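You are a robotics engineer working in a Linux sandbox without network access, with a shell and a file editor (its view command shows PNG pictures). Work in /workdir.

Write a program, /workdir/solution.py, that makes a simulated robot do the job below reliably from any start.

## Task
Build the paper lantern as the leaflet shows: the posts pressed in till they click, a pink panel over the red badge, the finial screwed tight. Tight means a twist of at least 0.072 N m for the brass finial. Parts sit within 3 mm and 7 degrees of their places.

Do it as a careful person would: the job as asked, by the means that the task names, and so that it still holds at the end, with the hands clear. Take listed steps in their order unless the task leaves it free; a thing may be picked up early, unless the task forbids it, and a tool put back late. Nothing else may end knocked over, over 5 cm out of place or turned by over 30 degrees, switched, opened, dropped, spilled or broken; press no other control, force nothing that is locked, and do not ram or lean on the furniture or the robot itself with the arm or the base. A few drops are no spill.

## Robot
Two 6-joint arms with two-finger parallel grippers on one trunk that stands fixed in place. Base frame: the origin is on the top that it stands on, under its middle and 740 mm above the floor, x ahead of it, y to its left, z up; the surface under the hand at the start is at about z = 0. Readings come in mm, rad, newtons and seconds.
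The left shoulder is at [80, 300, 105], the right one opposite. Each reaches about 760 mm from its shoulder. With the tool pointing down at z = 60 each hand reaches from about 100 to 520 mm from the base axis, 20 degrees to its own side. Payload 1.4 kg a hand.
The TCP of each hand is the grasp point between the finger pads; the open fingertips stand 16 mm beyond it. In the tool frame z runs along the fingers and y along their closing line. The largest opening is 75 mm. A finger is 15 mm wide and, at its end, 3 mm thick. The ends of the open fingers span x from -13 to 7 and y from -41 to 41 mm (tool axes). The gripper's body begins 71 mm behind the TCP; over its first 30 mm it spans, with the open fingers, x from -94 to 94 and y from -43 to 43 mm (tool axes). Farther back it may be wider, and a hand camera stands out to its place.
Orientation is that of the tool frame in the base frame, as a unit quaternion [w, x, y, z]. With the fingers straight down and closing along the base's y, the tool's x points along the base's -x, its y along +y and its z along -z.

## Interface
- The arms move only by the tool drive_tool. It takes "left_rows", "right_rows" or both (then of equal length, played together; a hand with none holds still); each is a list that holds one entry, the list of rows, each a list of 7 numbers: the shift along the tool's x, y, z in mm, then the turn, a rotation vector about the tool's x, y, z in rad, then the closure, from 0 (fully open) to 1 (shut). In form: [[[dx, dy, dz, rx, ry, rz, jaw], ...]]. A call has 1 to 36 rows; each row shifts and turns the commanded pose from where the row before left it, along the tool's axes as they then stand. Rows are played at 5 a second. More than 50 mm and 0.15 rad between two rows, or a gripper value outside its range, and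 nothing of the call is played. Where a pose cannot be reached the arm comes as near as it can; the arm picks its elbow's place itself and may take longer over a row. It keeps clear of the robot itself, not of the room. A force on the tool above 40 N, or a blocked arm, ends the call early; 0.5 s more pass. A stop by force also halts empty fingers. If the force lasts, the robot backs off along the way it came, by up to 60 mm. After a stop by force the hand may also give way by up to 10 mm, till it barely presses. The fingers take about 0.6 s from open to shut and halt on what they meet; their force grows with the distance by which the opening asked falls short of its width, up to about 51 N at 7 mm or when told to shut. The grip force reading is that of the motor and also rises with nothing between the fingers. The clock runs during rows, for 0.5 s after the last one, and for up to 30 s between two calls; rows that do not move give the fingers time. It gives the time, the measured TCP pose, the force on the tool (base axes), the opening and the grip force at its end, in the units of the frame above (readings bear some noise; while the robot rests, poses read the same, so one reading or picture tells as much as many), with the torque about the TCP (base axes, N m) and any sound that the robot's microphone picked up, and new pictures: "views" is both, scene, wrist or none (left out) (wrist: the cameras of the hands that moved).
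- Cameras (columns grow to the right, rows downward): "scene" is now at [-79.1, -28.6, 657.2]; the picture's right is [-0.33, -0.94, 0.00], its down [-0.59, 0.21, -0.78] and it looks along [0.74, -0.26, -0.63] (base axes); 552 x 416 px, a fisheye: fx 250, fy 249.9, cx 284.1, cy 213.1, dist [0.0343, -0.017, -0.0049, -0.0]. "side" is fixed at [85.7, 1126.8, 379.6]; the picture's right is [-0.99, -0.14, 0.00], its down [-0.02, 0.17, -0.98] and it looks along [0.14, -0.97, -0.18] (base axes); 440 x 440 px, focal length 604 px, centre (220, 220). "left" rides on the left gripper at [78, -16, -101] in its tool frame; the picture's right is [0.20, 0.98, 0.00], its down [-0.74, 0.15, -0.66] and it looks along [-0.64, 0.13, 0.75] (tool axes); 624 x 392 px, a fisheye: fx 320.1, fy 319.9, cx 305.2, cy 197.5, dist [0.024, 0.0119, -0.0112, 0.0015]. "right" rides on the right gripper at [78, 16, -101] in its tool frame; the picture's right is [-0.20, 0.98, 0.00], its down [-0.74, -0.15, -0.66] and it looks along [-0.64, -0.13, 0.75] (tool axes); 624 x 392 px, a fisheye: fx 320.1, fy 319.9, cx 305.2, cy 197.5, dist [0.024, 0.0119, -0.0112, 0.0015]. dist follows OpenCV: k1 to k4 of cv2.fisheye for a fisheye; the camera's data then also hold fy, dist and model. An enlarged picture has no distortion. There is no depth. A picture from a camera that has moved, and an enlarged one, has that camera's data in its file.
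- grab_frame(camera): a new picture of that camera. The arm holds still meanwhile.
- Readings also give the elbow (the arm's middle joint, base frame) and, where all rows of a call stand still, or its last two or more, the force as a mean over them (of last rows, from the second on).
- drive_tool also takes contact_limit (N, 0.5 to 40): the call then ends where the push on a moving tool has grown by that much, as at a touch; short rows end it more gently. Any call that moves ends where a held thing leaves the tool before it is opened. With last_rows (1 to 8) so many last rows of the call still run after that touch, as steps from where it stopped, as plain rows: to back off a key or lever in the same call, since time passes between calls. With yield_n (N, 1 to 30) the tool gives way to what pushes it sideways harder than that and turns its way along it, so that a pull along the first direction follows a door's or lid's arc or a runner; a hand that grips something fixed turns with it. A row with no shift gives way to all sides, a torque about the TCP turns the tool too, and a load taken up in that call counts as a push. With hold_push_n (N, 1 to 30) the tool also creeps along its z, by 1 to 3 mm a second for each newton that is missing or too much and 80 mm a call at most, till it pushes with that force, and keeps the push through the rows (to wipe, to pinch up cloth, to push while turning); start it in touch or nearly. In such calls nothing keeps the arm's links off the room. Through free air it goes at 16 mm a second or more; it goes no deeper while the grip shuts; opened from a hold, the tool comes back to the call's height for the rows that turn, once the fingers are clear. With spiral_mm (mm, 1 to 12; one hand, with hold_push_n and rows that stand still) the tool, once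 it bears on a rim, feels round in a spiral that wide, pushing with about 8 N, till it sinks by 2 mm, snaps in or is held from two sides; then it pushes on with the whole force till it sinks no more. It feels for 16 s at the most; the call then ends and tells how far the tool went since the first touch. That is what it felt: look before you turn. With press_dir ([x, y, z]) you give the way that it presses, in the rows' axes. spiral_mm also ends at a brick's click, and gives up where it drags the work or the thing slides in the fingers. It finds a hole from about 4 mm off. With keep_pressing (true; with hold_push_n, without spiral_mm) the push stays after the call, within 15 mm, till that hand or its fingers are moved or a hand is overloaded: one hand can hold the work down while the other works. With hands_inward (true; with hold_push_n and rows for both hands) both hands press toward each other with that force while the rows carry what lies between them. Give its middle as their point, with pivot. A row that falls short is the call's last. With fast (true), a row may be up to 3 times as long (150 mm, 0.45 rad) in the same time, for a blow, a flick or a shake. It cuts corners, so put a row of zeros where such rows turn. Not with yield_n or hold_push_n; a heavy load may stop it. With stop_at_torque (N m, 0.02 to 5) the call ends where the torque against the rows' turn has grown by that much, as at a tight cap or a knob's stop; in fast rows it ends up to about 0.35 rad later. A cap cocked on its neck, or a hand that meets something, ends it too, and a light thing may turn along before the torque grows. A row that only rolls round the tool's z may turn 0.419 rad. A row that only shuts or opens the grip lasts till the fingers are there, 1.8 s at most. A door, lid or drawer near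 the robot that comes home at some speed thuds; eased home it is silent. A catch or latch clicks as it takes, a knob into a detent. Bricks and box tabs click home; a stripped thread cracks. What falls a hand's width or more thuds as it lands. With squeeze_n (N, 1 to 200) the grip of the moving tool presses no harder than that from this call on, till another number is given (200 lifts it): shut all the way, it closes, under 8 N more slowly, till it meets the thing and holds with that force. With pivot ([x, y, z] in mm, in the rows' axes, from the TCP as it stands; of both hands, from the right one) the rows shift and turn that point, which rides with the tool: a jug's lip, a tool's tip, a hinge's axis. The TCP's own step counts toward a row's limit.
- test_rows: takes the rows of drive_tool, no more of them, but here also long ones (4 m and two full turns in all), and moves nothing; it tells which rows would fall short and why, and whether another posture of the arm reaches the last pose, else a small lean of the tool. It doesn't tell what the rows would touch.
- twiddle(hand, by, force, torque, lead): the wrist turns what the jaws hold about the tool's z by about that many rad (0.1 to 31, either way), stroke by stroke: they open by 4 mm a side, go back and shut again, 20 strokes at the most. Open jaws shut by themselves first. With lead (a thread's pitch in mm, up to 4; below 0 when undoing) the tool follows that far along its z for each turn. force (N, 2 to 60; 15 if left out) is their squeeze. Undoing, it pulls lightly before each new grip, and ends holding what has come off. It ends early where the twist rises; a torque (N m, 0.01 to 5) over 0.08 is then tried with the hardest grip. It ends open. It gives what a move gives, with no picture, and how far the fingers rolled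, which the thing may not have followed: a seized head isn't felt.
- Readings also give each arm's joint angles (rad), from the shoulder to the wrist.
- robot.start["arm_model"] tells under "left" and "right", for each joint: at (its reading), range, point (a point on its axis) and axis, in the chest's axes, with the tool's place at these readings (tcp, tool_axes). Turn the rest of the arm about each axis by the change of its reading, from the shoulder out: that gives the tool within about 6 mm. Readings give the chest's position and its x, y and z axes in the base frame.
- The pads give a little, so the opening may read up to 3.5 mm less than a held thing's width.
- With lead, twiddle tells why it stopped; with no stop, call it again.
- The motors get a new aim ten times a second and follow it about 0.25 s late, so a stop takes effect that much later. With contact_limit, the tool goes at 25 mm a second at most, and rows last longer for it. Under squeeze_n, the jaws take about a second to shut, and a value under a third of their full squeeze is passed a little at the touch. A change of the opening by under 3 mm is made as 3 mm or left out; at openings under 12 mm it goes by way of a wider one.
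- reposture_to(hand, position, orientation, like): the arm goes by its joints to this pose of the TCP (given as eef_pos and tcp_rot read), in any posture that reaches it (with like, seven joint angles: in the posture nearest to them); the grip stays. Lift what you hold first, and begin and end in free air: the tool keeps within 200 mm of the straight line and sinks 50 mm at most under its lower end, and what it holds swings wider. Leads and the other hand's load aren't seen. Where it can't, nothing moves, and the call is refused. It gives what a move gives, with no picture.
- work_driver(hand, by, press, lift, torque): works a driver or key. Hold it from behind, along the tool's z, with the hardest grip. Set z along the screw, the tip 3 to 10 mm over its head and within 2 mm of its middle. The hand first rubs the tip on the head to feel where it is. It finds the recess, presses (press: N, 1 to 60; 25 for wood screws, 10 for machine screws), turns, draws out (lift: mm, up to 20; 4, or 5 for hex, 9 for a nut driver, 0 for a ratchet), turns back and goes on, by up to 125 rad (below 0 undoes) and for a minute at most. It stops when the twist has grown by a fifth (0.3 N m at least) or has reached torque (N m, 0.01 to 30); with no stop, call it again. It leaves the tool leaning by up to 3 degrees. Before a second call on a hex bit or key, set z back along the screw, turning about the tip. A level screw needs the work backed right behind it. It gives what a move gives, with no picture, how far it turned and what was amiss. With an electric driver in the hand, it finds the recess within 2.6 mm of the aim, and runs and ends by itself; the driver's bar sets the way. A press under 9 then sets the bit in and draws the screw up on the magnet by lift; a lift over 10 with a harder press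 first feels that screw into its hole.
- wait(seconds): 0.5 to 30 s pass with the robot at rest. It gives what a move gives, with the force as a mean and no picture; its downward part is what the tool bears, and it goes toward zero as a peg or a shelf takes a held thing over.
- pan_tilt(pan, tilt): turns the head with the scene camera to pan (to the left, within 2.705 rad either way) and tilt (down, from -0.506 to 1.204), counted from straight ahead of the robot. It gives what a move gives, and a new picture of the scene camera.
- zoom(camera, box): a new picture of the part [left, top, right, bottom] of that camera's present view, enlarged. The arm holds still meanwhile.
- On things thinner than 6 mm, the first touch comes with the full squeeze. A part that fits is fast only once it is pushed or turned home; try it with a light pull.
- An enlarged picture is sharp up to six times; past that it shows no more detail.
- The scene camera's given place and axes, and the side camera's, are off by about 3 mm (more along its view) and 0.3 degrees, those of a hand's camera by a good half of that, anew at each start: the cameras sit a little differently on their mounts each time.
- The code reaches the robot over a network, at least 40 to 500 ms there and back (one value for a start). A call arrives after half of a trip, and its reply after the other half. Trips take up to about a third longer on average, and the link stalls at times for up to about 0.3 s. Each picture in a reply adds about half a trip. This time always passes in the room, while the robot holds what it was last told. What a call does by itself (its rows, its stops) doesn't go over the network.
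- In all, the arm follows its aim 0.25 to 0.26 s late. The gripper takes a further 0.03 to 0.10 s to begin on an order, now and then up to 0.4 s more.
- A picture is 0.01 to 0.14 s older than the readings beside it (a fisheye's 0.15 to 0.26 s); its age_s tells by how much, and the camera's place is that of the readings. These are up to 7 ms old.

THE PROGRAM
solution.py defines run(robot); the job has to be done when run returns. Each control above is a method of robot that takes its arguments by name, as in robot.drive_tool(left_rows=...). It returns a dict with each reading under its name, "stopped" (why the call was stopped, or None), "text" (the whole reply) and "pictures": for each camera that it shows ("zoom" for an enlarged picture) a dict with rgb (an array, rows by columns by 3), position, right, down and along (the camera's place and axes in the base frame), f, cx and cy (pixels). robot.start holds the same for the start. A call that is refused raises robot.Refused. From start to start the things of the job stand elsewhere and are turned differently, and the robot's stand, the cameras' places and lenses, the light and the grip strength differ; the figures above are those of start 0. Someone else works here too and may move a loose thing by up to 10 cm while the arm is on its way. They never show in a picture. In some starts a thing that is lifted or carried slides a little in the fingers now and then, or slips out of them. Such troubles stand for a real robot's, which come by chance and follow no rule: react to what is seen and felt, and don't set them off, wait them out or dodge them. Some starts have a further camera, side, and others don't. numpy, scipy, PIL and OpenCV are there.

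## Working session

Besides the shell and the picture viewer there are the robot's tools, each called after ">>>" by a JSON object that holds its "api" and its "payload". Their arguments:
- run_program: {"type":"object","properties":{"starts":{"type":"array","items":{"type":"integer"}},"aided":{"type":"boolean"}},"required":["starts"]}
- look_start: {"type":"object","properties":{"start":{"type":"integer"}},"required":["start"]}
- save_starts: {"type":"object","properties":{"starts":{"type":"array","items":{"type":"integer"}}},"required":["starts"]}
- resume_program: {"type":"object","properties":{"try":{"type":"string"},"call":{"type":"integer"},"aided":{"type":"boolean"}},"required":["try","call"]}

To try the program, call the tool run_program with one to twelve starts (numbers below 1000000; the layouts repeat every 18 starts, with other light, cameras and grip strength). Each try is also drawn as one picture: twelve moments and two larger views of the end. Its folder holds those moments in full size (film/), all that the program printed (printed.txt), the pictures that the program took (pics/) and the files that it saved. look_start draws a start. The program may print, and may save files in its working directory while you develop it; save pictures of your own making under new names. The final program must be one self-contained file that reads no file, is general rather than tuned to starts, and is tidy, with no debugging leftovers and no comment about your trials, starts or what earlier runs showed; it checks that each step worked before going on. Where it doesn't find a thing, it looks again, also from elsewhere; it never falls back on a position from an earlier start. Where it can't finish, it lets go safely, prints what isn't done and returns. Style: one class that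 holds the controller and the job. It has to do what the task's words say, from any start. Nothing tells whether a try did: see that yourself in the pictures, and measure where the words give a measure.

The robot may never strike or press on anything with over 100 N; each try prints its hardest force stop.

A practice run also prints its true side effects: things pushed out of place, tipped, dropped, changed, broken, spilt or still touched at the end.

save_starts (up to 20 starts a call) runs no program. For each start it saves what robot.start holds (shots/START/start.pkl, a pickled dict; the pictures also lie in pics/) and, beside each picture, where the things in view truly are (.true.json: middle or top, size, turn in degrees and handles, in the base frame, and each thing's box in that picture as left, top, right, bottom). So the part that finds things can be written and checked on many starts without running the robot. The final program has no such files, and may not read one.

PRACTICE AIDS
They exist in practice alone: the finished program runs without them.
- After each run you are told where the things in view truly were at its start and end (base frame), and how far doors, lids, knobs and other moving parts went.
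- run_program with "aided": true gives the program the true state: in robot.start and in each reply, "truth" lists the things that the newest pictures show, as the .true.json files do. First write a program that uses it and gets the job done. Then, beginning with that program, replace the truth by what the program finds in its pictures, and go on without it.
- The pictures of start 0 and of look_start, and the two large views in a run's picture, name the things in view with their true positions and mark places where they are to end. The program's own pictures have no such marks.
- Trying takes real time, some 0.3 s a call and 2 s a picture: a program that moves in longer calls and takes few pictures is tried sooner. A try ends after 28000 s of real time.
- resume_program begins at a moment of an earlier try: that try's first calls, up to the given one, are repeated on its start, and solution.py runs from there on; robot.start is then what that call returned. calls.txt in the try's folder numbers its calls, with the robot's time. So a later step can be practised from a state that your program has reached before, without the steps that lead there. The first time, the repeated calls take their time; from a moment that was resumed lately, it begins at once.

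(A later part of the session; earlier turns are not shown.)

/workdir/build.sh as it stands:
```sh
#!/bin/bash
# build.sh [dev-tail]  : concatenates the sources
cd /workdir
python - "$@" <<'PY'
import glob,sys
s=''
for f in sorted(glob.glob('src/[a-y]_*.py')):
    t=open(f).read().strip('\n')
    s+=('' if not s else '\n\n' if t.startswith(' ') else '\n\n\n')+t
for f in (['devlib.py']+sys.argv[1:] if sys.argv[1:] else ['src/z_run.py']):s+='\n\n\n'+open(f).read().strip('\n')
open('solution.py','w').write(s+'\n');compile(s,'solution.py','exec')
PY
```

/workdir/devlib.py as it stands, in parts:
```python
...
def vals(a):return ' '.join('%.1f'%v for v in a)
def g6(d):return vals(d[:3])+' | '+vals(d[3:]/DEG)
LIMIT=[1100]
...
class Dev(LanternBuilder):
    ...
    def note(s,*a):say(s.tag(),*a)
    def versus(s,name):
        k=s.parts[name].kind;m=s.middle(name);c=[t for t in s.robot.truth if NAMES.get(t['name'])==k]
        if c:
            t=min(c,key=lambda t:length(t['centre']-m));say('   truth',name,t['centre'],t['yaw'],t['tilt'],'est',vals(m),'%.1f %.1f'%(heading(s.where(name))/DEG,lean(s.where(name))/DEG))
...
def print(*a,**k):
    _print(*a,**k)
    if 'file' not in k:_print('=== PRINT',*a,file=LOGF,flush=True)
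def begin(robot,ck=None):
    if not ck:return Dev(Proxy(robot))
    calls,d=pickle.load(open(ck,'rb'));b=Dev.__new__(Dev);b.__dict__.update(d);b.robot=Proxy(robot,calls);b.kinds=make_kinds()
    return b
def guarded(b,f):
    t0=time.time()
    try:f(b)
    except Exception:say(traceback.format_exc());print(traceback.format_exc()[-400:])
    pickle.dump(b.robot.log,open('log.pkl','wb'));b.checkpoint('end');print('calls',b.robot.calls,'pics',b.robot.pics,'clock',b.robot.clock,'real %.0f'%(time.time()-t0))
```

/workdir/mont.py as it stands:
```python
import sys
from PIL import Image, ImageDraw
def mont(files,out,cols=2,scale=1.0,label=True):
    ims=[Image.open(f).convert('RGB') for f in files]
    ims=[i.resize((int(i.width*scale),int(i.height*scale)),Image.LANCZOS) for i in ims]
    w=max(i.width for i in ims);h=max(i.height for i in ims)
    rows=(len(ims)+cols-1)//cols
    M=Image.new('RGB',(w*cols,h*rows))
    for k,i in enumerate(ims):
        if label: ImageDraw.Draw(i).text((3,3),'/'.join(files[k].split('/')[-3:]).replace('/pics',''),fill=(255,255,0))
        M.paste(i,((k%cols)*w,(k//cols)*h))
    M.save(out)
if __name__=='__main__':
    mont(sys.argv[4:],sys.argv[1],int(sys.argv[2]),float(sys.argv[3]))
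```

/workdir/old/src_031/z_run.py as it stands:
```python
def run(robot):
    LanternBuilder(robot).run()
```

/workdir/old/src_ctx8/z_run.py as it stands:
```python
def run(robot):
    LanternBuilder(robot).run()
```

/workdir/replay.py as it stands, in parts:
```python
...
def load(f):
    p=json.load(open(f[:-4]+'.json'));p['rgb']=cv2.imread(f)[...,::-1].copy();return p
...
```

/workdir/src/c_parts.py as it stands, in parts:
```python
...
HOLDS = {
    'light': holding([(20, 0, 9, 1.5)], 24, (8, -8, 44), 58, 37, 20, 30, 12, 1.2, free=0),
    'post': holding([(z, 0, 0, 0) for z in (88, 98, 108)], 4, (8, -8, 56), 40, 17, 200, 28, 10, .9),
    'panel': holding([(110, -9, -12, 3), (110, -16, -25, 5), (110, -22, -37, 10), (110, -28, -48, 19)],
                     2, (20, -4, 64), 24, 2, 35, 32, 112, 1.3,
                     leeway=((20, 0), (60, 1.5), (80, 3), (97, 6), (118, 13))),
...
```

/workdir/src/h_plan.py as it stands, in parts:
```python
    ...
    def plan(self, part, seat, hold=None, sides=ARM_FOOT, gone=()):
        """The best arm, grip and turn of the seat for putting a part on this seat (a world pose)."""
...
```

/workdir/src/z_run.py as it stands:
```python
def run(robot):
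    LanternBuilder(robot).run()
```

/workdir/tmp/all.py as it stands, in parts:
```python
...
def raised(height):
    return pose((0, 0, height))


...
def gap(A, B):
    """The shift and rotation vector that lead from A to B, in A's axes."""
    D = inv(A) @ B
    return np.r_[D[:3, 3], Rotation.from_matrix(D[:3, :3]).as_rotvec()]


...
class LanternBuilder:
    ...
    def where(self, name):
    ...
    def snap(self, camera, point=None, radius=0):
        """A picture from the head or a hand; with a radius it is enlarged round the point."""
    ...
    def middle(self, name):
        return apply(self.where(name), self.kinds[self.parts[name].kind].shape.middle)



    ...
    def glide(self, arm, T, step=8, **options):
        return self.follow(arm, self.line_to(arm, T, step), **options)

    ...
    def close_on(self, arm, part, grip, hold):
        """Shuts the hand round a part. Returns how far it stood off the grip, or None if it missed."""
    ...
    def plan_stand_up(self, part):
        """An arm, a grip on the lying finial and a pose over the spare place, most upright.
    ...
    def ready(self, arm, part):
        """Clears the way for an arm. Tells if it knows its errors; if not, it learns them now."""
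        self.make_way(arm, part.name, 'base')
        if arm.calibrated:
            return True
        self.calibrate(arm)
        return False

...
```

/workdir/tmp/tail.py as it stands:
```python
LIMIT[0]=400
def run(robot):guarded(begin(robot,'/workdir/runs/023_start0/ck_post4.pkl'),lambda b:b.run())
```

View /workdir/tmp/m.png

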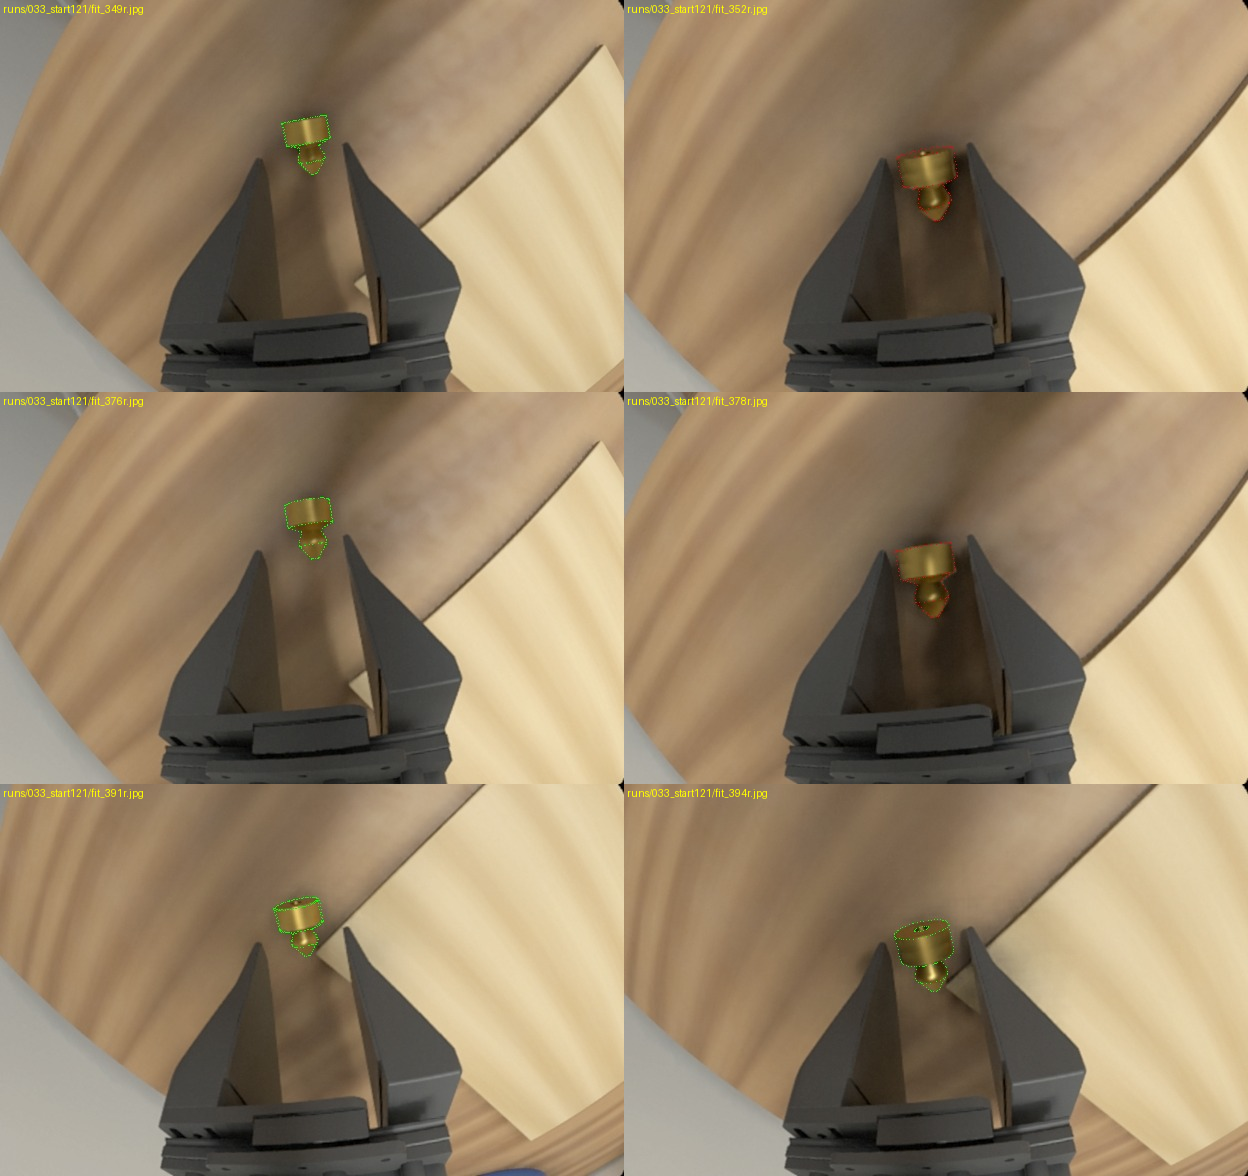

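```bash
cd /workdir && grep -H -B3 "left the tool" runs/*/log.txt | cut -c1-200 | head -60; echo; grep -H -E "has slipped|not in the fingers" runs/*/printed.txt; python - <<'E'
import json,glob
for s in range(18):
    f=glob.glob(f'shots/{s}/pics/*scene*.true.json')
    t=json.load(open(f[0]))
    t=t if isinstance(t,list) else t.get('things',t)
    print(s,[(x['centre'],x['tilt']) for x in t if 'finial' in x['name']],[(x['name'][-12:],x['centre']) for x in t if 'board' in x['name'] or 'mat' in x['name']])
E
```

```text
runs/019_start1/log.txt-   #559 t1008 r move 1 at 311.1 -113.6 214.5 qerr 3.0 8.4 -22.7 -8.1 -0.8 -15.0 way [ 1 -1  1  1  1  1] trim 5.3 3.0 -5.8 -3.8 1.0 7.0 off 4.7 4.2 4.3 F 3.2 0.4 1.6 w 23.2
runs/019_start1/log.txt-   #560 t1009 r move 1 at 312.8 -113.5 214.6 qerr 1.5 1.4 -13.9 -22.3 6.7 -13.0 way [ 1 -1  1  1  1  1] trim 5.3 3.0 -5.8 -3.8 1.0 7.0 off 6.6 3.8 4.5 F 0.8 -1.7 0.5 w 22.4
runs/019_start1/log.txt-   #561 t1011 r move 1 at 315.8 -113.4 214.5 qerr -1.5 11.7 -24.6 -19.8 17.3 -6.4 way [ 1  1 -1  1  1  1] trim 5.3 3.0 -5.8 -3.8 1.0 7.0 off 9.7 3.3 4.4 F -0.3 -2.4 0.7 w 20.8
runs/019_start1/log.txt:   #562 drive_tool ['stopped in row 4 (right hand): the held thing left the tool; the commanded pose is now the measured one']
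--
runs/019_start1/log.txt-    reply = self.play(arm, aims, rest, **options)
runs/019_start1/log.txt-  File "solution.py", line 999, in play
runs/019_start1/log.txt-    raise Setback(f'the {arm.side} arm was stopped: {reply["stopped"]}')
runs/019_start1/log.txt:<run_path>.Setback: the right arm was stopped: stopped in row 4 (right hand): the held thing left the tool; the commanded pose is now the measured one
--
runs/031_start120/log.txt-   #491 drive_tool ['stops so far: 1, the hardest at 41 N']
runs/031_start120/log.txt-   #492 drive_tool ['stops so far: 1, the hardest at 41 N']
runs/031_start120/log.txt-   #492 t867 r move 6 at 426.4 -350.3 48.1 qerr 1.9 19.7 -5.1 -2.5 -0.0 3.3 way [ 1 -1 -1  1 -1  1] trim 15.6 -4.1 -14.2 1.0 -1.7 16.2 off 1.2 0.7 -5.2 F 0.0 -0.7 -3.6 w 22.6
runs/031_start120/log.txt:   #493 drive_tool ['heard: thud', 'stops so far: 1, the hardest at 41 N', 'stopped in row 9 (right hand): the held thing left the tool; the commanded pose is now the measure
--
runs/033_start121/log.txt-   #350 t603 r move 1 at 130.8 -535.3 57.3 qerr -3.0 -6.2 7.9 -2.5 2.7 -1.6 way [ 1  1 -1  1 -1  1] trim 5.6 7.9 -8.3 1.5 -7.4 5.8 off -1.8 0.9 0.3 F -2.0 3.1 -0.7 w 36.0
runs/033_start121/log.txt-   #351 t605 r move 5 at 118.4 -526.7 22.6 qerr -1.5 -2.6 -4.8 4.8 -0.8 4.1 way [-1  1  1 -1  1 -1] trim 5.6 7.9 -8.3 1.5 -7.4 5.8 off 0.2 -0.6 1.5 F 1.6 0.7 1.4 w 36.0
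runs/033_start121/log.txt-   #352 t605 see right camera finial False sc 0.43 sh 311 su 0 d 0.0 0.0 -0.0 | 0.0 0.0 -0.0 cpu 0.14
runs/033_start121/log.txt:   #354 drive_tool ['stopped in row 7 (right hand): the held thing left the tool; the commanded pose is now the measured one']
--
runs/033_start121/log.txt-   #378 t666 see right camera finial False sc 0.45 sh 315 su 1 d 0.0 0.0 0.0 | -0.0 0.0 0.0 cpu 0.14
runs/033_start121/log.txt-   #379 t667 r move 1 at 120.0 -523.4 20.6 qerr -0.4 -0.4 1.6 -0.2 1.3 -2.5 way [ 1  1 -1 -1 -1 -1] trim 0.3 0.7 -1.2 -1.4 -0.7 0.2 off -0.5 0.1 0.0 F -1.5 2.5 0.8 w 36.5
runs/033_start121/log.txt-   #381 t671 r move 6 at 121.7 -524.9 41.5 qerr 2.4 14.5 -3.8 -8.6 0.1 -1.2 way [ 1 -1 -1  1 -1 -1] trim 0.3 0.7 -1.2 -1.4 -0.7 0.2 off 1.4 -1.5 -3.9 F 0.8 0.0 -2.2 w 22.8
runs/033_start121/log.txt:   #382 drive_tool ['stopped in row 7 (right hand): the held thing left the tool; the commanded pose is now the measured one']

runs/031_start120/printed.txt:the finial has slipped from the fingers
runs/033_start121/printed.txt:the finial has slipped from the fingers
runs/033_start121/printed.txt:the finial has slipped from the fingers
0 [([403.0, -665.0, 12.0], 90)] []
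1 [([76.0, -508.0, 12.0], 90)] [('roof board', [355.0, -400.0, 4.0])]
2 [([387.0, -565.0, 12.0], 90)] [('roof board', [355.0, -400.0, 4.0])]
3 [([423.0, -215.0, 12.0], 90)] [('post board', [321.0, 483.0, 13.0])]
4 [([293.0, -565.0, 20.0], 90)] [('roof board', [355.0, -450.0, 4.0])]
5 [([492.0, -121.0, 20.0], 90)] []
6 [([287.0, -567.0, 20.0], 90)] [('roof board', [355.0, -450.0, 4.0])]
7 [([394.0, -558.0, 12.0], 90)] [('roof board', [355.0, -400.0, 4.0])]
8 [([362.0, -160.0, 20.0], 90)] []
9 [([347.0, -228.0, 12.0], 90)] []
10 [([218.0, -511.0, 12.0], 90)] [('roof board', [355.0, -350.0, 4.0]), ('post board', [337.0, 188.0, 13.0])]
11 [([368.0, -506.0, 20.0], 90)] [('roof board', [355.0, -400.0, 4.0])]
12 [([335.0, -590.0, 12.0], 90)] [('roof board', [355.0, -400.0, 4.0])]
13 [([123.0, -528.0, 12.0], 90)] [('roof board', [355.0, -450.0, 4.0])]
14 [([261.0, -631.0, 12.0], 90)] [('roof board', [355.0, -450.0, 4.0])]
15 [([450.0, -498.0, 20.0], 90)] [('roof board', [355.0, -400.0, 4.0])]
16 [([265.0, -571.0, 12.0], 90)] [('roof board', [355.0, -400.0, 4.0])]
17 [([204.0, -425.0, 14.0], 81)] [('roof board', [355.0, -350.0, 4.0]), ('post board', [334.0, 163.0, 13.0])]
```

```bash
cd /workdir && cat rs.sh; grep -n "checkpoint" runs/033_start121/log.txt | tail -5; sed -n 728,735p runs/033_start121/log.txt | cut -c1-200; grep -n "" runs/033_start121/calls.txt | sed -n 352,360p | cut -c1-250
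```

```text
#!/bin/bash
# rs.sh RUN CK LIMIT [expr]: builds a resume tail
cat > /workdir/tmp/tail.py <<P
LIMIT[0]=$3
def run(robot):guarded(begin(robot,'/workdir/runs/$1/ck_$2.pkl'),lambda b:${4:-b.run()})
P
/workdir/build.sh tmp/tail.py
grep "checkpoint $2 " /workdir/runs/$1/log.txt
679:#319 t544 checkpoint frame call 319
734:#346 t587 checkpoint roof call 346
749:#354 t609 checkpoint lost354 call 354
780:#382 t674 checkpoint lost382 call 382
1055:#620 t1129 checkpoint end call 620
   #346 t587 see scene roof True sc 0.87 sh 1096 su 0 d 0.4 -0.3 -0.2 | 0.0 -0.3 -0.2 cpu 0.13
   #346 t587 see right camera roof True sc 0.78 sh 692 su 1 d 0.1 0.1 -0.1 | -0.0 0.0 0.1 cpu 0.11
   #346 t587 see right camera roof True sc 0.82 sh 699 su 0 d 0.1 -0.0 -0.0 | 0.1 0.3 -0.2 cpu 0.35
   #346 t587 see scene roof True sc 0.86 sh 1101 su 2 d 0.0 -0.2 0.1 | -0.1 -0.4 0.0 cpu 0.09
#346 t587 placed roof 0.2 -0.2 -0.0 | -0.0 -0.2 -0.1
   truth roof [315.0, -159.0, 167.0] -99.0 0 est 313.9 -158.1 166.5 -9.1 0.1
#346 t587 checkpoint roof call 346
#346 t587 === pick finial right tilt 64 z 13
352:352 604.8 s grab_frame
353:353 606.6 s drive_tool
354:354 609.2 s drive_tool
355:355 610.4 s drive_tool
356:356 612.5 s drive_tool
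357:357 620.5 s drive_tool
358:358 621.7 s drive_tool
359:359 621.8 s zoom
360:360 626.2 s drive_tool
```

```bash
cd /workdir && cat > tmp/tail.py <<'P'
LIMIT[0]=400
def probe(b):
    part=b.parts['finial'];plan=b.plan_stand_up(part);arm=plan.arm
    b.ready(arm,part)
    def shot(tag):
        m=b.middle('finial')
        for cam,r in (('scene',45),(arm.side,40)):
            p=b.snap(cam,m,r);cv2.imwrite('probe_%s_%s.png'%(tag,cam),p['rgb'][...,::-1])
        b.versus('finial');b.note(tag,'w',arm.width,'tcp',vals(b.where(arm.side)[:3,3]),'grip',b.robot.last.get(arm.side+'_grasp_force'))
    off=b.close_on(arm,part,plan.grip,HOLDS['finial']);b.note('off',off,'grip',g6(gap(np.eye(4),plan.grip)))
    shot('shut')
    T=b.where(arm.side)
    for k in range(1,5):
        b.glide(arm,raised(7*k)@T,step=5);shot('up%d'%k)
def run(robot):guarded(begin(robot,'/workdir/runs/033_start121/ck_roof.pkl'),probe)
P
./build.sh tmp/tail.py
```

```text
(no output)
```

>>> {"api": "resume_program", "payload": {"try": "033_start121", "call": 346, "aided": true}}

```text
start 121: the program ran to its end; ended at 612 s after 21 calls; force stops 0; side effects: none; picture: runs/034_start121/film.png
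truly, at the start (base frame, mm): lantern base middle [315.0, -158.0, 13.0], turned -98.0 degrees; lantern panel middle [212.0, 115.0, 63.0], turned -80.0 degrees; lantern panel middle [350.0, 138.0, 63.0], turned -80.0 degrees; lantern panel middle [281.0, 127.0, 63.0], turned -80.0 degrees; lantern panel middle [419.0, 150.0, 63.0], turned -80.0 degrees; battery tea light middle [367.0, -588.0, 27.0], turned 118.0 degrees; top frame middle [232.0, -421.0, 39.0], turned 178.0 degrees; lantern roof middle [430.0, -405.0, 34.0], turned -90.0 degrees; lantern post middle [229.0, 4.0, 77.0], turned -80.0 degrees; lantern post middle [298.0, 16.0, 77.0], turned -80.0 degrees; lantern post middle [367.0, 28.0, 77.0], turned -80.0 degrees; lantern post middle [436.0, 39.0, 77.0], turned -80.0 degrees; brass finial middle [123.0, -528.0, 12.0], turned -34.0 degrees; tea towel middle [326.0, 367.0, 21.0], its own corners [[207.0, 438.0, 7.0], [207.0, 282.0, 19.0], [443.0, 296.0, 7.0], [443.0, 437.0, 7.0]], 32% lying open; linen tray middle [325.0, 365.0, 20.0], turned -90.0 degrees; roof board middle [355.0, -450.0, 4.0], turned -90.0 degrees
truly, at the end (base frame, mm): lantern base middle [315.0, -158.0, 13.0], turned -98.0 degrees; lantern panel middle [358.0, -165.0, 81.0], turned -98.0 degrees; lantern panel middle [321.0, -115.0, 81.0], turned 172.0 degrees; lantern panel middle [273.0, -153.0, 81.0], turned -98.0 degrees; lantern panel middle [309.0, -201.0, 81.0], turned 172.0 degrees; battery tea light middle [314.0, -158.0, 38.0], turned -163.0 degrees; top frame middle [315.0, -158.0, 169.0], turned -98.0 degrees; lantern roof middle [315.0, -159.0, 167.0], turned -99.0 degrees; lantern post middle [364.0, -122.0, 81.0], turned 172.0 degrees; lantern post middle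 [279.0, -109.0, 81.0], turned -7.0 degrees; lantern post middle [267.0, -195.0, 81.0], turned -98.0 degrees; lantern post middle [352.0, -207.0, 81.0], turned -98.0 degrees; brass finial middle [124.0, -526.0, 12.0], turned 64.0 degrees; roof board middle [355.0, -450.0, 4.0], turned -90.0 degrees
y", line 2265, in follow
    r=super().follow(arm,Q,*a,**k)
  File "solution.py", line 1152, in follow
    reply = self.play(arm, aims, rest, **options)
  File "solution.py", line 1126, in play
    raise Setback(f'the {arm.side} arm was {reply["stopped"]}')
<run_path>.Setback: the right arm was stopped in row 4 (right hand): the held thing left the tool; the commanded pose is now the measured one

calls 367 pics 12 clock 611.5 real 39
```

```bash
cd /workdir; cut -c1-220 runs/034_start121/log.txt | head -40; python mont.py tmp/m.png 3 0.9 $(ls runs/034_start121/probe_shut*) $(ls runs/034_start121/probe_up*)
```

```text
   #347 t593 r move 6 at 342.7 -174.0 225.7 qerr 4.1 -3.2 -1.1 4.5 2.3 -2.1 way [-1  1  1 -1 -1  1] trim -1.3 0.1 -6.1 -3.6 -1.2 -0.2 off -1.5 0.1 0.9 F -1.0 0.5 1.8 w 36.0
   #348 t597 r move 19 at 126.3 -533.0 61.4 qerr -9.9 -15.3 8.8 -5.9 17.3 -3.6 way [-1  1  1  1 -1 -1] trim -0.8 0.0 -3.7 -2.1 -0.7 -0.1 off -5.0 -1.7 2.4 F 2.2 0.6 2.4 w 36.0
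#349 t597    loose finial right camera f320 119.2 -522.9 0.0 merit 0.98 score 0.74 share 1.00 at 105.2 -519.5 15.5 lean 91
   #349 t597 see right camera finial True sc 0.71 sh 248 su 3 d 1.9 -4.3 1.6 | 0.3 0.2 -0.1 cpu 0.24
   #349 t597 see right camera finial True sc 0.75 sh 250 su 1 d 1.1 -5.0 1.7 | -1.0 0.4 0.1 cpu 0.39
#349 t597 === MOVED finial 2.1 -3.2 3.9 | 0.4 0.2 -0.0
   #350 t600 r move 1 at 131.3 -536.8 57.1 qerr -3.7 -3.5 3.0 -2.5 2.8 -2.5 way [-1  1 -1  1 -1  1] trim 4.2 7.7 -8.1 0.8 -9.4 1.7 off -1.4 -0.4 0.2 F -2.3 3.9 -0.7 w 36.0
   #351 t602 r move 5 at 117.7 -527.4 22.6 qerr -3.8 -3.0 -5.0 5.2 -0.5 -5.5 way [-1  1  1 -1  1 -1] trim 4.2 7.7 -8.1 0.8 -9.4 1.7 off -0.6 -1.1 1.7 F 0.3 1.6 2.1 w 36.0
   #352 t602 see right camera finial False sc 0.42 sh 313 su 1 d 0.0 0.0 0.0 | 0.0 0.0 -0.0 cpu 0.12
   #353 t603 r move 1 at 117.5 -526.7 21.1 qerr -3.8 2.9 -3.5 3.8 0.8 1.7 way [ 1  1  1 -1  1  1] trim 6.1 9.2 -5.6 -1.8 -9.1 4.5 off -0.9 -0.3 0.3 F 0.1 -0.4 0.6 w 36.0
#354 t605 off [ 0.59 -0.75  0.01 -0.    0.    0.  ] grip -7.2 0.1 12.5 | 0.5 116.0 -0.3
   truth finial [123.0, -528.0, 12.0] -103.0 90 est 120.5 -527.9 13.7 47.5 89.9
#358 t606 shut w 23.2 tcp 117.4 -525.9 20.2 grip None
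   #359 t608 r move 2 at 118.2 -527.8 23.9 qerr -0.4 13.0 -4.5 -8.5 0.2 0.5 way [ 1 -1 -1  1  1  1] trim 6.1 9.2 -5.6 -1.8 -9.1 4.5 off 0.8 -1.9 -3.3 F -0.6 0.3 -3.0 w 23.2
   truth finial [124.0, -530.0, 15.0] -96.0 90 est 120.5 -527.9 13.7 47.5 89.9
#362 t608 up1 w 23.2 tcp 118.1 -527.3 24.2 grip None
   #363 t609 r move 3 at 117.6 -526.5 29.7 qerr -0.6 12.7 2.8 -12.6 0.3 1.1 way [ 1 -1 -1  1  1  1] trim 6.1 9.2 -5.6 -1.8 -9.1 4.5 off 0.2 -0.6 -4.5 F -0.4 -1.2 -2.9 w 23.2
   truth finial [123.0, -529.0, 21.0] -74.0 90 est 120.5 -527.9 13.7 47.5 89.9
#366 t609 up2 w 23.2 tcp 117.8 -526.4 30.0 grip None
   #367 drive_tool ['stopped in row 4 (right hand): the held thing left the tool; the commanded pose is now the measured one']
Traceback (most recent call last):
  File "solution.py", line 2330, in guarded
    try:f(b)
        ~^^^
  File "solution.py", line 2348, in probe
    b.glide(arm,raised(7*k)@T,step=5);shot('up%d'%k)
    ~~~~~~~^^^^^^^^^^^^^^^^^^^^^^^^^^
  File "solution.py", line 1184, in glide
    return self.follow(arm, self.line_to(arm, T, step), **options)
           ~~~~~~~~~~~^^^^^^^^^^^^^^^^^^^^^^^^^^^^^^^^^^^^^^^^^^^^
  File "solution.py", line 2265, in follow
    r=super().follow(arm,Q,*a,**k)
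  File "solution.py", line 1152, in follow
    reply = self.play(arm, aims, rest, **options)
  File "solution.py", line 1126, in play
    raise Setback(f'the {arm.side} arm was {reply["stopped"]}')
<run_path>.Setback: the right arm was stopped in row 4 (right hand): the held thing left the tool; the commanded pose is now the measured one

=== PRINT y", line 2265, in follow
    r=super().follow(arm,Q,*a,**k)
```

View /workdir/tmp/m.png

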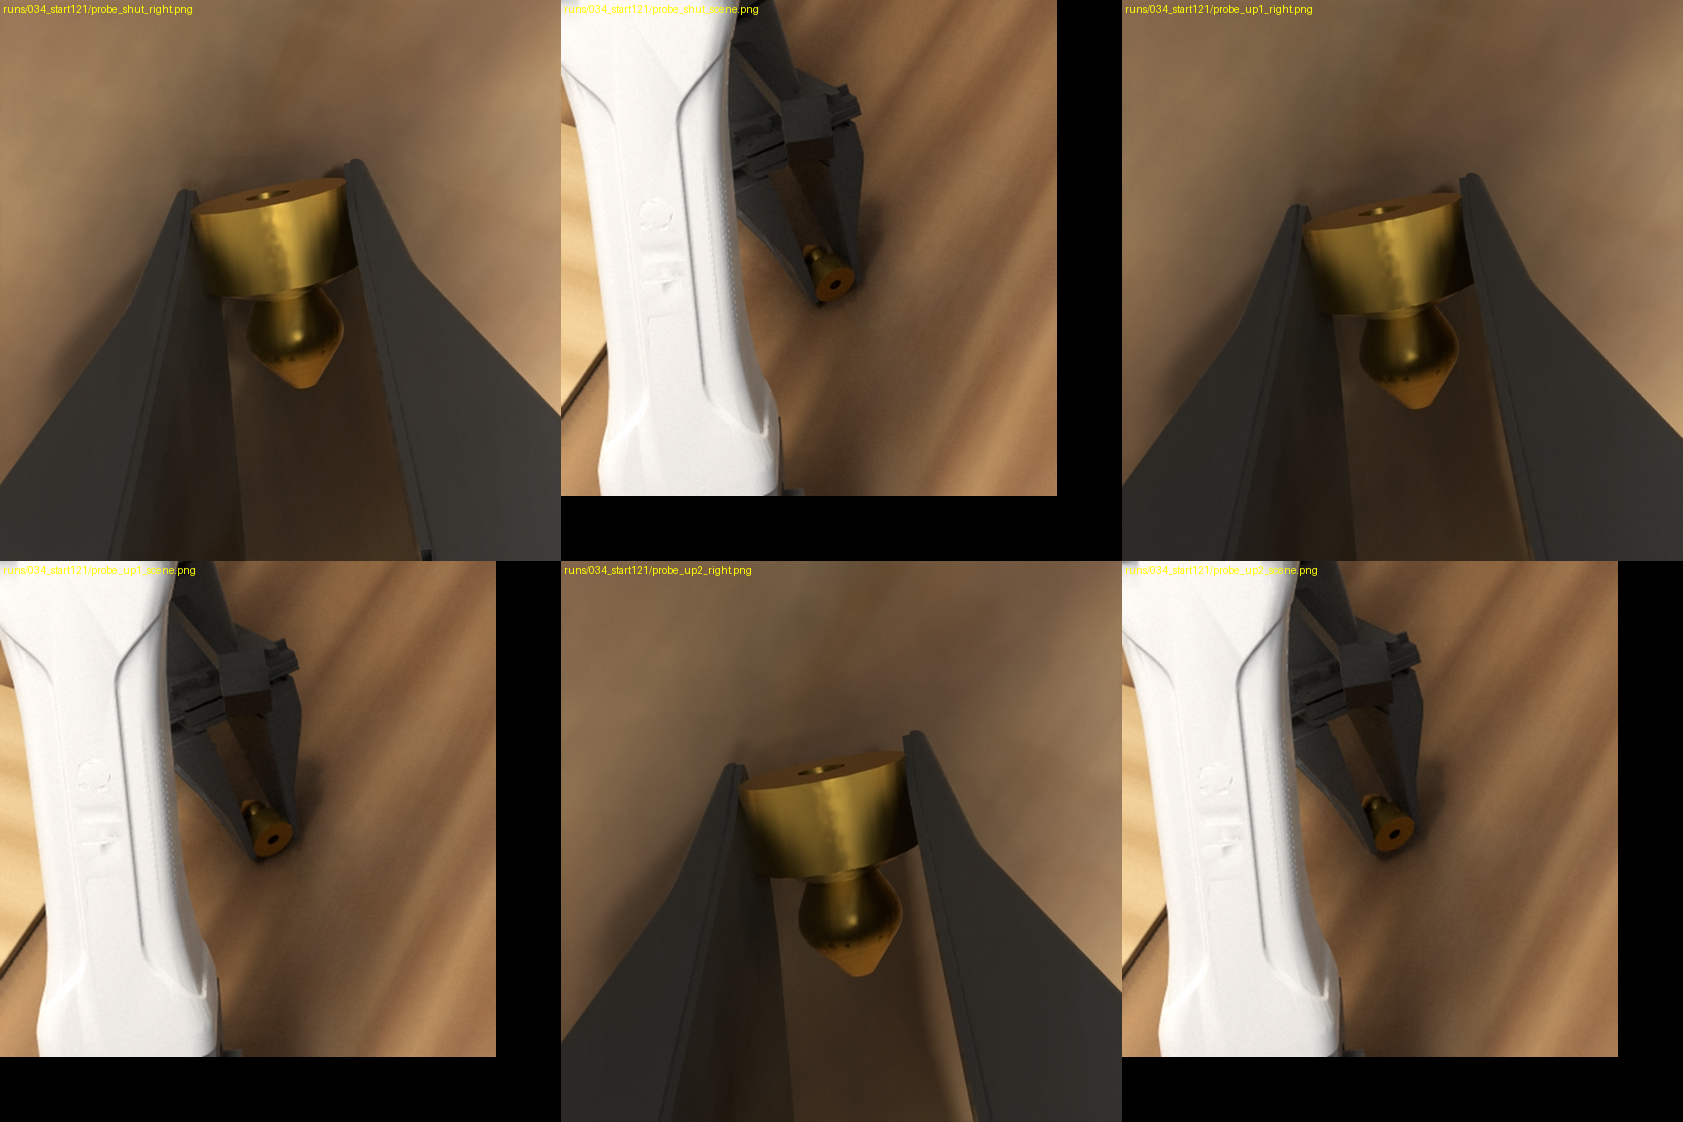

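```bash
cd /workdir
grep -H -v -E "^calls|lantern is built|^$" runs/02[5-9]*/printed.txt runs/03[0-3]*/printed.txt | cut -c1-150 | grep -v -E "File|\^|self\.|Error|survey|found|^runs/030" | head -50; awk '{print length}' src/*.py | sort -n | uniq -c | tail -22
```

```text
runs/025_start4/printed.txt:cannot find the frame, the light
runs/025_start4/printed.txt:the post 1 sits badly
runs/025_start4/printed.txt:the right arm was stopped in row 3 (right hand): the force on the tool passed its limit at 40 N (the readings are from aft
runs/025_start4/printed.txt:the base is not where it was
runs/025_start4/printed.txt:cannot find the base
runs/025_start4/printed.txt:cannot find the base
runs/025_start4/printed.txt:The lantern is not finished: cannot find the base
runs/025_start5/printed.txt:the finial is not where it was
runs/026_start0/printed.txt:cannot find the light
runs/027_start40/printed.txt:the left camera does not find the base
runs/027_start40/printed.txt:the left camera does not find the base
runs/027_start40/printed.txt:the left camera does not find the base
runs/027_start40/printed.txt:the pink panel 1 sits badly
runs/027_start40/printed.txt:the base is not where it was
runs/027_start40/printed.txt:cannot find the base
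runs/027_start40/printed.txt:on.py", line 1938, in recover
runs/027_start40/printed.txt:    raise Setback('cannot find the ' + ', the '.join(kinds), weight=3)
runs/027_start40/printed.txt:<run_path>.Setback: cannot find the base
runs/028_start40/printed.txt:the light does not go in
runs/028_start40/printed.txt:the roof is not where it was
runs/028_start44/printed.txt:the roof sticks
runs/028_start44/printed.txt:the roof sticks
runs/028_start44/printed.txt:the roof sticks
runs/028_start44/printed.txt:the finial is not where it was
runs/029_start10/printed.txt:built
runs/029_start11/printed.txt:the finial is not where it was
runs/029_start11/printed.txt:the finial is not where it was
runs/029_start11/printed.txt:the finial is not where it was
runs/029_start11/printed.txt:the finial is not where it was
runs/029_start11/printed.txt:the finial is not where it was
runs/029_start11/printed.txt:the finial is not where it was
runs/029_start11/printed.txt:the finial is not where it was
runs/029_start11/printed.txt:the finial is not where it was
runs/029_start11/printed.txt:    raise Setback(f'the {part.name} is not where it was')
runs/029_start11/printed.txt:<run_path>.Setback: the finial is not where it was
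runs/029_start7/printed.txt:the finial is not on the rod
runs/029_start7/printed.txt:the right arm cannot reach
runs/029_start7/printed.txt:the right arm cannot reach
runs/029_start7/printed.txt:the right arm cannot reach
runs/029_start7/printed.txt:the right arm cannot reach
runs/029_start7/printed.txt:the right arm cannot reach
runs/029_start7/printed.txt:the right arm cannot reach
runs/029_start7/printed.txt:the right arm cannot reach
runs/029_start7/printed.txt:n fit_finial
runs/029_start7/printed.txt:    raise Setback(f'the {arm.side} arm cannot reach')
runs/029_start7/printed.txt:<run_path>.Setback: the right arm cannot reach
runs/029_start9/printed.txt:cannot find the base, the kit
runs/029_start9/printed.txt:cannot find the base, the kit
runs/029_start9/printed.txt:cannot find the base, the kit
runs/029_start9/printed.txt:elf.unseen())
     27 93
     15 94
     16 95
     10 96
     16 97
     14 98
     13 99
     18 100
     10 101
      6 102
      7 103
      7 104
      5 105
      4 106
      4 107
      1 108
      4 109
      1 110
      1 111
      1 112
      3 113
      1 114
```

```bash
cd /workdir && grep -H -v -E "^calls|lantern is built|^$" runs/03[13]*/printed.txt | cut -c1-130 | uniq -c | head -50; awk 'length>100{print FILENAME":"FNR": "$0}' src/*.py
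```

```text
      1 runs/031_start110/printed.txt:built
      1 runs/031_start111/printed.txt:the left arm was stopped in row 1 (left hand): the force on the tool passed its limit at 40 N (the r
      4 runs/031_start111/printed.txt:the finial is not where it was
      1 runs/031_start111/printed.txt:built
      8 runs/031_start114/printed.txt:the right camera does not find the base
      1 runs/031_start114/printed.txt:   ~~~~~~~~~~~~~^^^^^^
      1 runs/031_start114/printed.txt:  File "solution.py", line 2050, in fit_next
      1 runs/031_start114/printed.txt:    if self.ready(plan.arm, part):
      1 runs/031_start114/printed.txt:       ~~~~~~~~~~^^^^^^^^^^^^^^^^
      1 runs/031_start114/printed.txt:  File "solution.py", line 2040, in ready
      1 runs/031_start114/printed.txt:    self.calibrate(arm)
      1 runs/031_start114/printed.txt:    ~~~~~~~~~~~~~~^^^^^
      1 runs/031_start114/printed.txt:  File "solution.py", line 1311, in calibrate
      1 runs/031_start114/printed.txt:    raise Setback(f'the {arm.side} camera does not find the base')
      1 runs/031_start114/printed.txt:<run_path>.Setback: the right camera does not find the base
      1 runs/031_start115/printed.txt:the right arm was stopped in row 2 (right hand): the force on the tool passed its limit at 40 N (the
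      1 runs/031_start115/printed.txt:built
      1 runs/031_start117/printed.txt:the pink panel 1 is not where it was
      5 runs/031_start117/printed.txt:no free way for the left arm
      2 runs/031_start117/printed.txt:no arm can put a pink panel in its place
      1 runs/031_start117/printed.txt:(lambda: self.fit_next(sort), lambda: not self.open_seats(sort))
      1 runs/031_start117/printed.txt:                         ~~~~~~~~~~~~~^^^^^^
      1 runs/031_start117/printed.txt:  File "solution.py", line 2049, in fit_next
      1 runs/031_start117/printed.txt:    plan, part, seat = self.choose(sort)
      1 runs/031_start117/printed.txt:                       ~~~~~~~~~~~^^^^^^
      1 runs/031_start117/printed.txt:  File "solution.py", line 2032, in choose
      1 runs/031_start117/printed.txt:    raise Setback(f'no arm can put a {sort} in its place')
      1 runs/031_start117/printed.txt:<run_path>.Setback: no arm can put a pink panel in its place
      1 runs/031_start119/printed.txt:built
      1 runs/031_start120/printed.txt:the left arm was stopped in row 2 (left hand): the force on the tool passed its limit at 41 N (the r
      1 runs/031_start120/printed.txt:the finial has slipped from the fingers
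      1 runs/031_start120/printed.txt:built
      1 runs/031_start121/printed.txt:the right arm was stopped in row 3 (right hand): the force on the tool passed its limit at 40 N (the
      1 runs/031_start121/printed.txt:the right arm was stopped in row 2 (right hand): the force on the tool passed its limit at 41 N (the
      1 runs/031_start121/printed.txt:the right arm was stopped in row 1 (right hand): the force on the tool passed its limit at 40 N (the
      1 runs/031_start121/printed.txt:built
      1 runs/031_start122/printed.txt:built
      1 runs/031_start123/printed.txt:the base is not where it was
      1 runs/031_start123/printed.txt:the finial is not where it was
      1 runs/031_start123/printed.txt:built
      1 runs/031_start124/printed.txt:the finial is not where it was
      1 runs/031_start124/printed.txt:built
      1 runs/031_start125/printed.txt:the finial is not where it was
      1 runs/031_start125/printed.txt:built
      1 runs/033_start111/printed.txt:the finial is not where it was
      2 runs/033_start121/printed.txt:the finial has slipped from the fingers
      1 runs/033_start126/printed.txt:the light is not where it was
src/c_parts.py:129:             [([(x, y, z) for x, z in mark], (0, y, 0)) for y in (-1, 1) for mark in prints], step=2),
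src/c_parts.py:139:             [square(58.5, 0) + square(58.5, 7.6) + square(14, 41), square(13.8, 40) + square(13.8, 51)],
src/c_parts.py:178:                     [(16, 90, range(0, 360, 15)), (15, 114, range(0, 360, 15)), (15, 0, [0])], 4, .08),
src/c_parts.py:201:     'panel': holding([(110, -9, -12, 3), (110, -16, -25, 5), (110, -22, -37, 10), (110, -28, -48, 19)],
src/c_parts.py:209:     'finial': holding([(10.5, -2, 10, 0)], 24, (16, 16, 48), 36, 23, 25, 25, 8, .8, back=40, free=-1),
src/c_parts.py:215: FEELING = [(0, 0), (0, 0), (1, 0), (-1, 0), (0, 1), (0, -1), (1.5, 1), (-1.5, -1), (1.5, -1), (-1.5, 1)]
src/d_vision.py:46:     return ((aside < radii ** 2) & (along > 0) & (along < length(points)[:, None] + radii / 2)).any(1)
src/e_core.py:183:                 arm.force = np.array(reply.get(side + '_mean force', reply[side + '_contact_force']))
src/f_see.py:22:             return self.recall({**self.enlarge(camera, self.wide_view, point, radius), 'node': 'scene'})
src/f_see.py:28:         picture = self.enlarge(camera, view, apply(camera_pose(view) @ inv(self.where(node)), point), radius)
src/f_see.py:29:         self.attach(self.nodes['close-up'], node, inv(camera_pose(view)) @ camera_pose(picture), np.zeros(6))
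src/f_see.py:50:             middles, radii = body_balls(arm.foot.local, self.posture(arm), hand_balls(side, arm.width))
src/f_see.py:63:                 if behind_balls(points, apply(T, [shape.middle]), length(shape.half[None]) * 2).any():
src/f_see.py:103:             seen = [self.measure(pictures[k], part.name, tries=8 if k == first else 3) for k in order]
src/g_move.py:6:                   (pose((512, 0, 0), (0, 29 * DEG, 0)) @ pose((50, 0, 155)), np.array([50, 2000, 155])),
src/g_move.py:8:                   block(50, 50, 0, 110), (pose((0, 0, 100), (0, -12 * DEG, 0)), np.array([35, 35, 700]))]
src/g_move.py:66:             [raised(up) @ tools @ raised(-back) for up, back in ((50, 0), (0, 50), (100, 0), (30, 80))]))
src/g_move.py:71:             stops = ends[0] + share * (goal - ends[0]) + lifts + spread * self.random.normal(size=(70, 6))
src/g_move.py:121:         read = [[float(v) for v in reply[f'{arm.side}_{key}']] for key in ('eef_pos', 'tcp_rot', 'joint angles')]
src/g_move.py:123:             self.take(self.robot.reposture_to(hand=arm.side, position=read[0], orientation=read[1], like=read[2]))
src/g_move.py:150:             rows = 3 + int(12 * max(length(steps[:, :3]).max() / 40, length(steps[:, 3:]).max() / .125))
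src/h_plan.py:24:         Q = joints_for(arm.foot.local, outward @ spin(1, -leans) @ inv(outward) @ T[..., None, :, :])
src/h_plan.py:37:         """The best arm, grip and turn of the seat for putting a part on this seat (a world pose)."""
src/h_plan.py:52:                                            np.interp(h, *zip(*hold.leeway)) * DEG) for h in heights))
src/i_hand.py:5:         Q = self.random.uniform([-.7, -.6, .8, .5, -.7, -1.6], [.7, 1.1, 2.4, 1.45, .7, 1.6], (15000, 6))
src/i_hand.py:9:         Q = Q[(length(seen) > near) & (length(seen) < far) & (unit(seen) @ unit(np.array([0, -.25, 1])) > .97)
src/i_hand.py:16:         """Puts an arm where it hides the least of these points from the head, and keeps off them."""
src/i_hand.py:56:                 merit = .3 * merit + length((Q[:, None] - seen) * [2, 1.5, 1.5, 1.5, 1.5, .8]).min(1)
src/j_place.py:12:         if not turned_round and any(self.measure_movable([picture], part, [5, 5, 2, .02, .02, .15], axes)):
src/j_place.py:23:         """Shuts the hand round a part. Returns how far it stood off the grip, or None if it missed."""
src/j_place.py:65:         q = self.eased(arm, lead @ spin(1, cant) @ inv(part.local @ corner), lead[:3, 3], 16 * DEG)[0]
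src/j_place.py:100:         return any(self.measure_movable(pictures, arm.load, [6, .3, 8, .005, .08, twirl], np.eye(4)))
src/j_place.py:106:         Q = np.r_[[q], Q[self.clearance(arm, Q, self.hand_with_load(arm), self.obstacles([arm.load.name])) > 12]]
src/j_place.py:110:         shown = [(~behind_balls(face, balls - eye, radii + 4)).mean() for face, balls in zip(faces, middles)]
src/j_place.py:111:         merit = np.minimum(shown * abs((unit(faces.mean(1)) * P[:, :3, 1]).sum(1)), .45) - .1 * length(Q - q)
src/j_place.py:156:         cant = (-CANT, CANT)[self.room(arm, joints_for(arm.foot.local, canted @ inv(part.local))).argmax()]
src/j_place.py:162:         way = [(-1, 1, -2), (2, 1, -2), (4.5, 1, -2), (5, 1, -2), (5.5, 1, 1), (6, 1, 3.5), (6, 1, 3.5),
src/j_place.py:164:         self.follow(arm, [self.over_seat(arm, top - depth, cant * share, shift) for depth, share, shift in way])
src/j_place.py:234:         for height in [h for h in (82, 52, 26) if part.let_go + 9 < h < self.height(part)] + [part.let_go]:
src/k_find.py:36:             trials.append((merit, T, axes @ np.diag(look.doubt ** 2) @ axes.T + sway @ self.covariance @ sway.T))
src/k_find.py:80:         if kind == 'finial' and lean(T) < .2 and self.spare is not None and length(T[:3, 3] - self.spare) < 40:
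src/k_find.py:90:             rim = apply(inv(C) @ kit, [(x + 2, 112 + y, z) for y in (-32, 32) for z in range(92, 114, 3)])
src/k_find.py:91:             pink, green = (tinted(picture, project(picture, rim), [tint]).sum() for tint in (PINK, GREEN))
src/k_find.py:104:             post = self.add_part(f'post {k}', 'post', pose((x, 0, 12)), [.7, .7, .5, .01, .01, .02], 'kit')
src/l_finial.py:27:                 bulk, tips = (self.clearance(arm, Q[k], balls, blocks + [ground(floor)], False).min()
src/l_finial.py:90:                     easy[easy] = self.clearance(arm, Q[easy], hand_balls(arm.side, 40), blocks, False) > 8
src/l_finial.py:107:         turn = strokes.headings[0] - heading(self.where('base')) - np.arctan2(grip[1, 2], grip[0, 2])
src/l_finial.py:130:             self.follow(arm, self.round_rod(strokes, strokes.headings, height - 2), stop_at_torque=.09)
src/l_finial.py:214:         """Takes the next step with the finial: stands it up, takes it, sets it on or screws it down."""
src/l_finial.py:229:             self.attach(part, 'base', part.seat @ raised(self.height(part)), [.3, .3, .5, .01, .01, .02])
src/l_shift.py:13:                 worst = max(worst, min(np.diag(np.roll(costs, k, 1)).max() for k in range(len(costs))))
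src/l_shift.py:25:         blocks = self.obstacles(own)[1:] + [block(70, 70, 0, 100, T[:2, 3]) for T in ARM_FOOT.values()]
src/l_shift.py:28:                 goal, effort = here @ pose(shift, (0, 0, angle * DEG)), .1 * length(shift) + .2 * abs(angle)
src/l_shift.py:56:         self.sight_lantern([self.snap('scene', self.middle('base') + 50 * UP, 140), self.snap(arm.side)])
src/m_job.py:19:             if part.parent is None and part.seat is not None and length(self.off_seat(part)[:2]) < 10:
```

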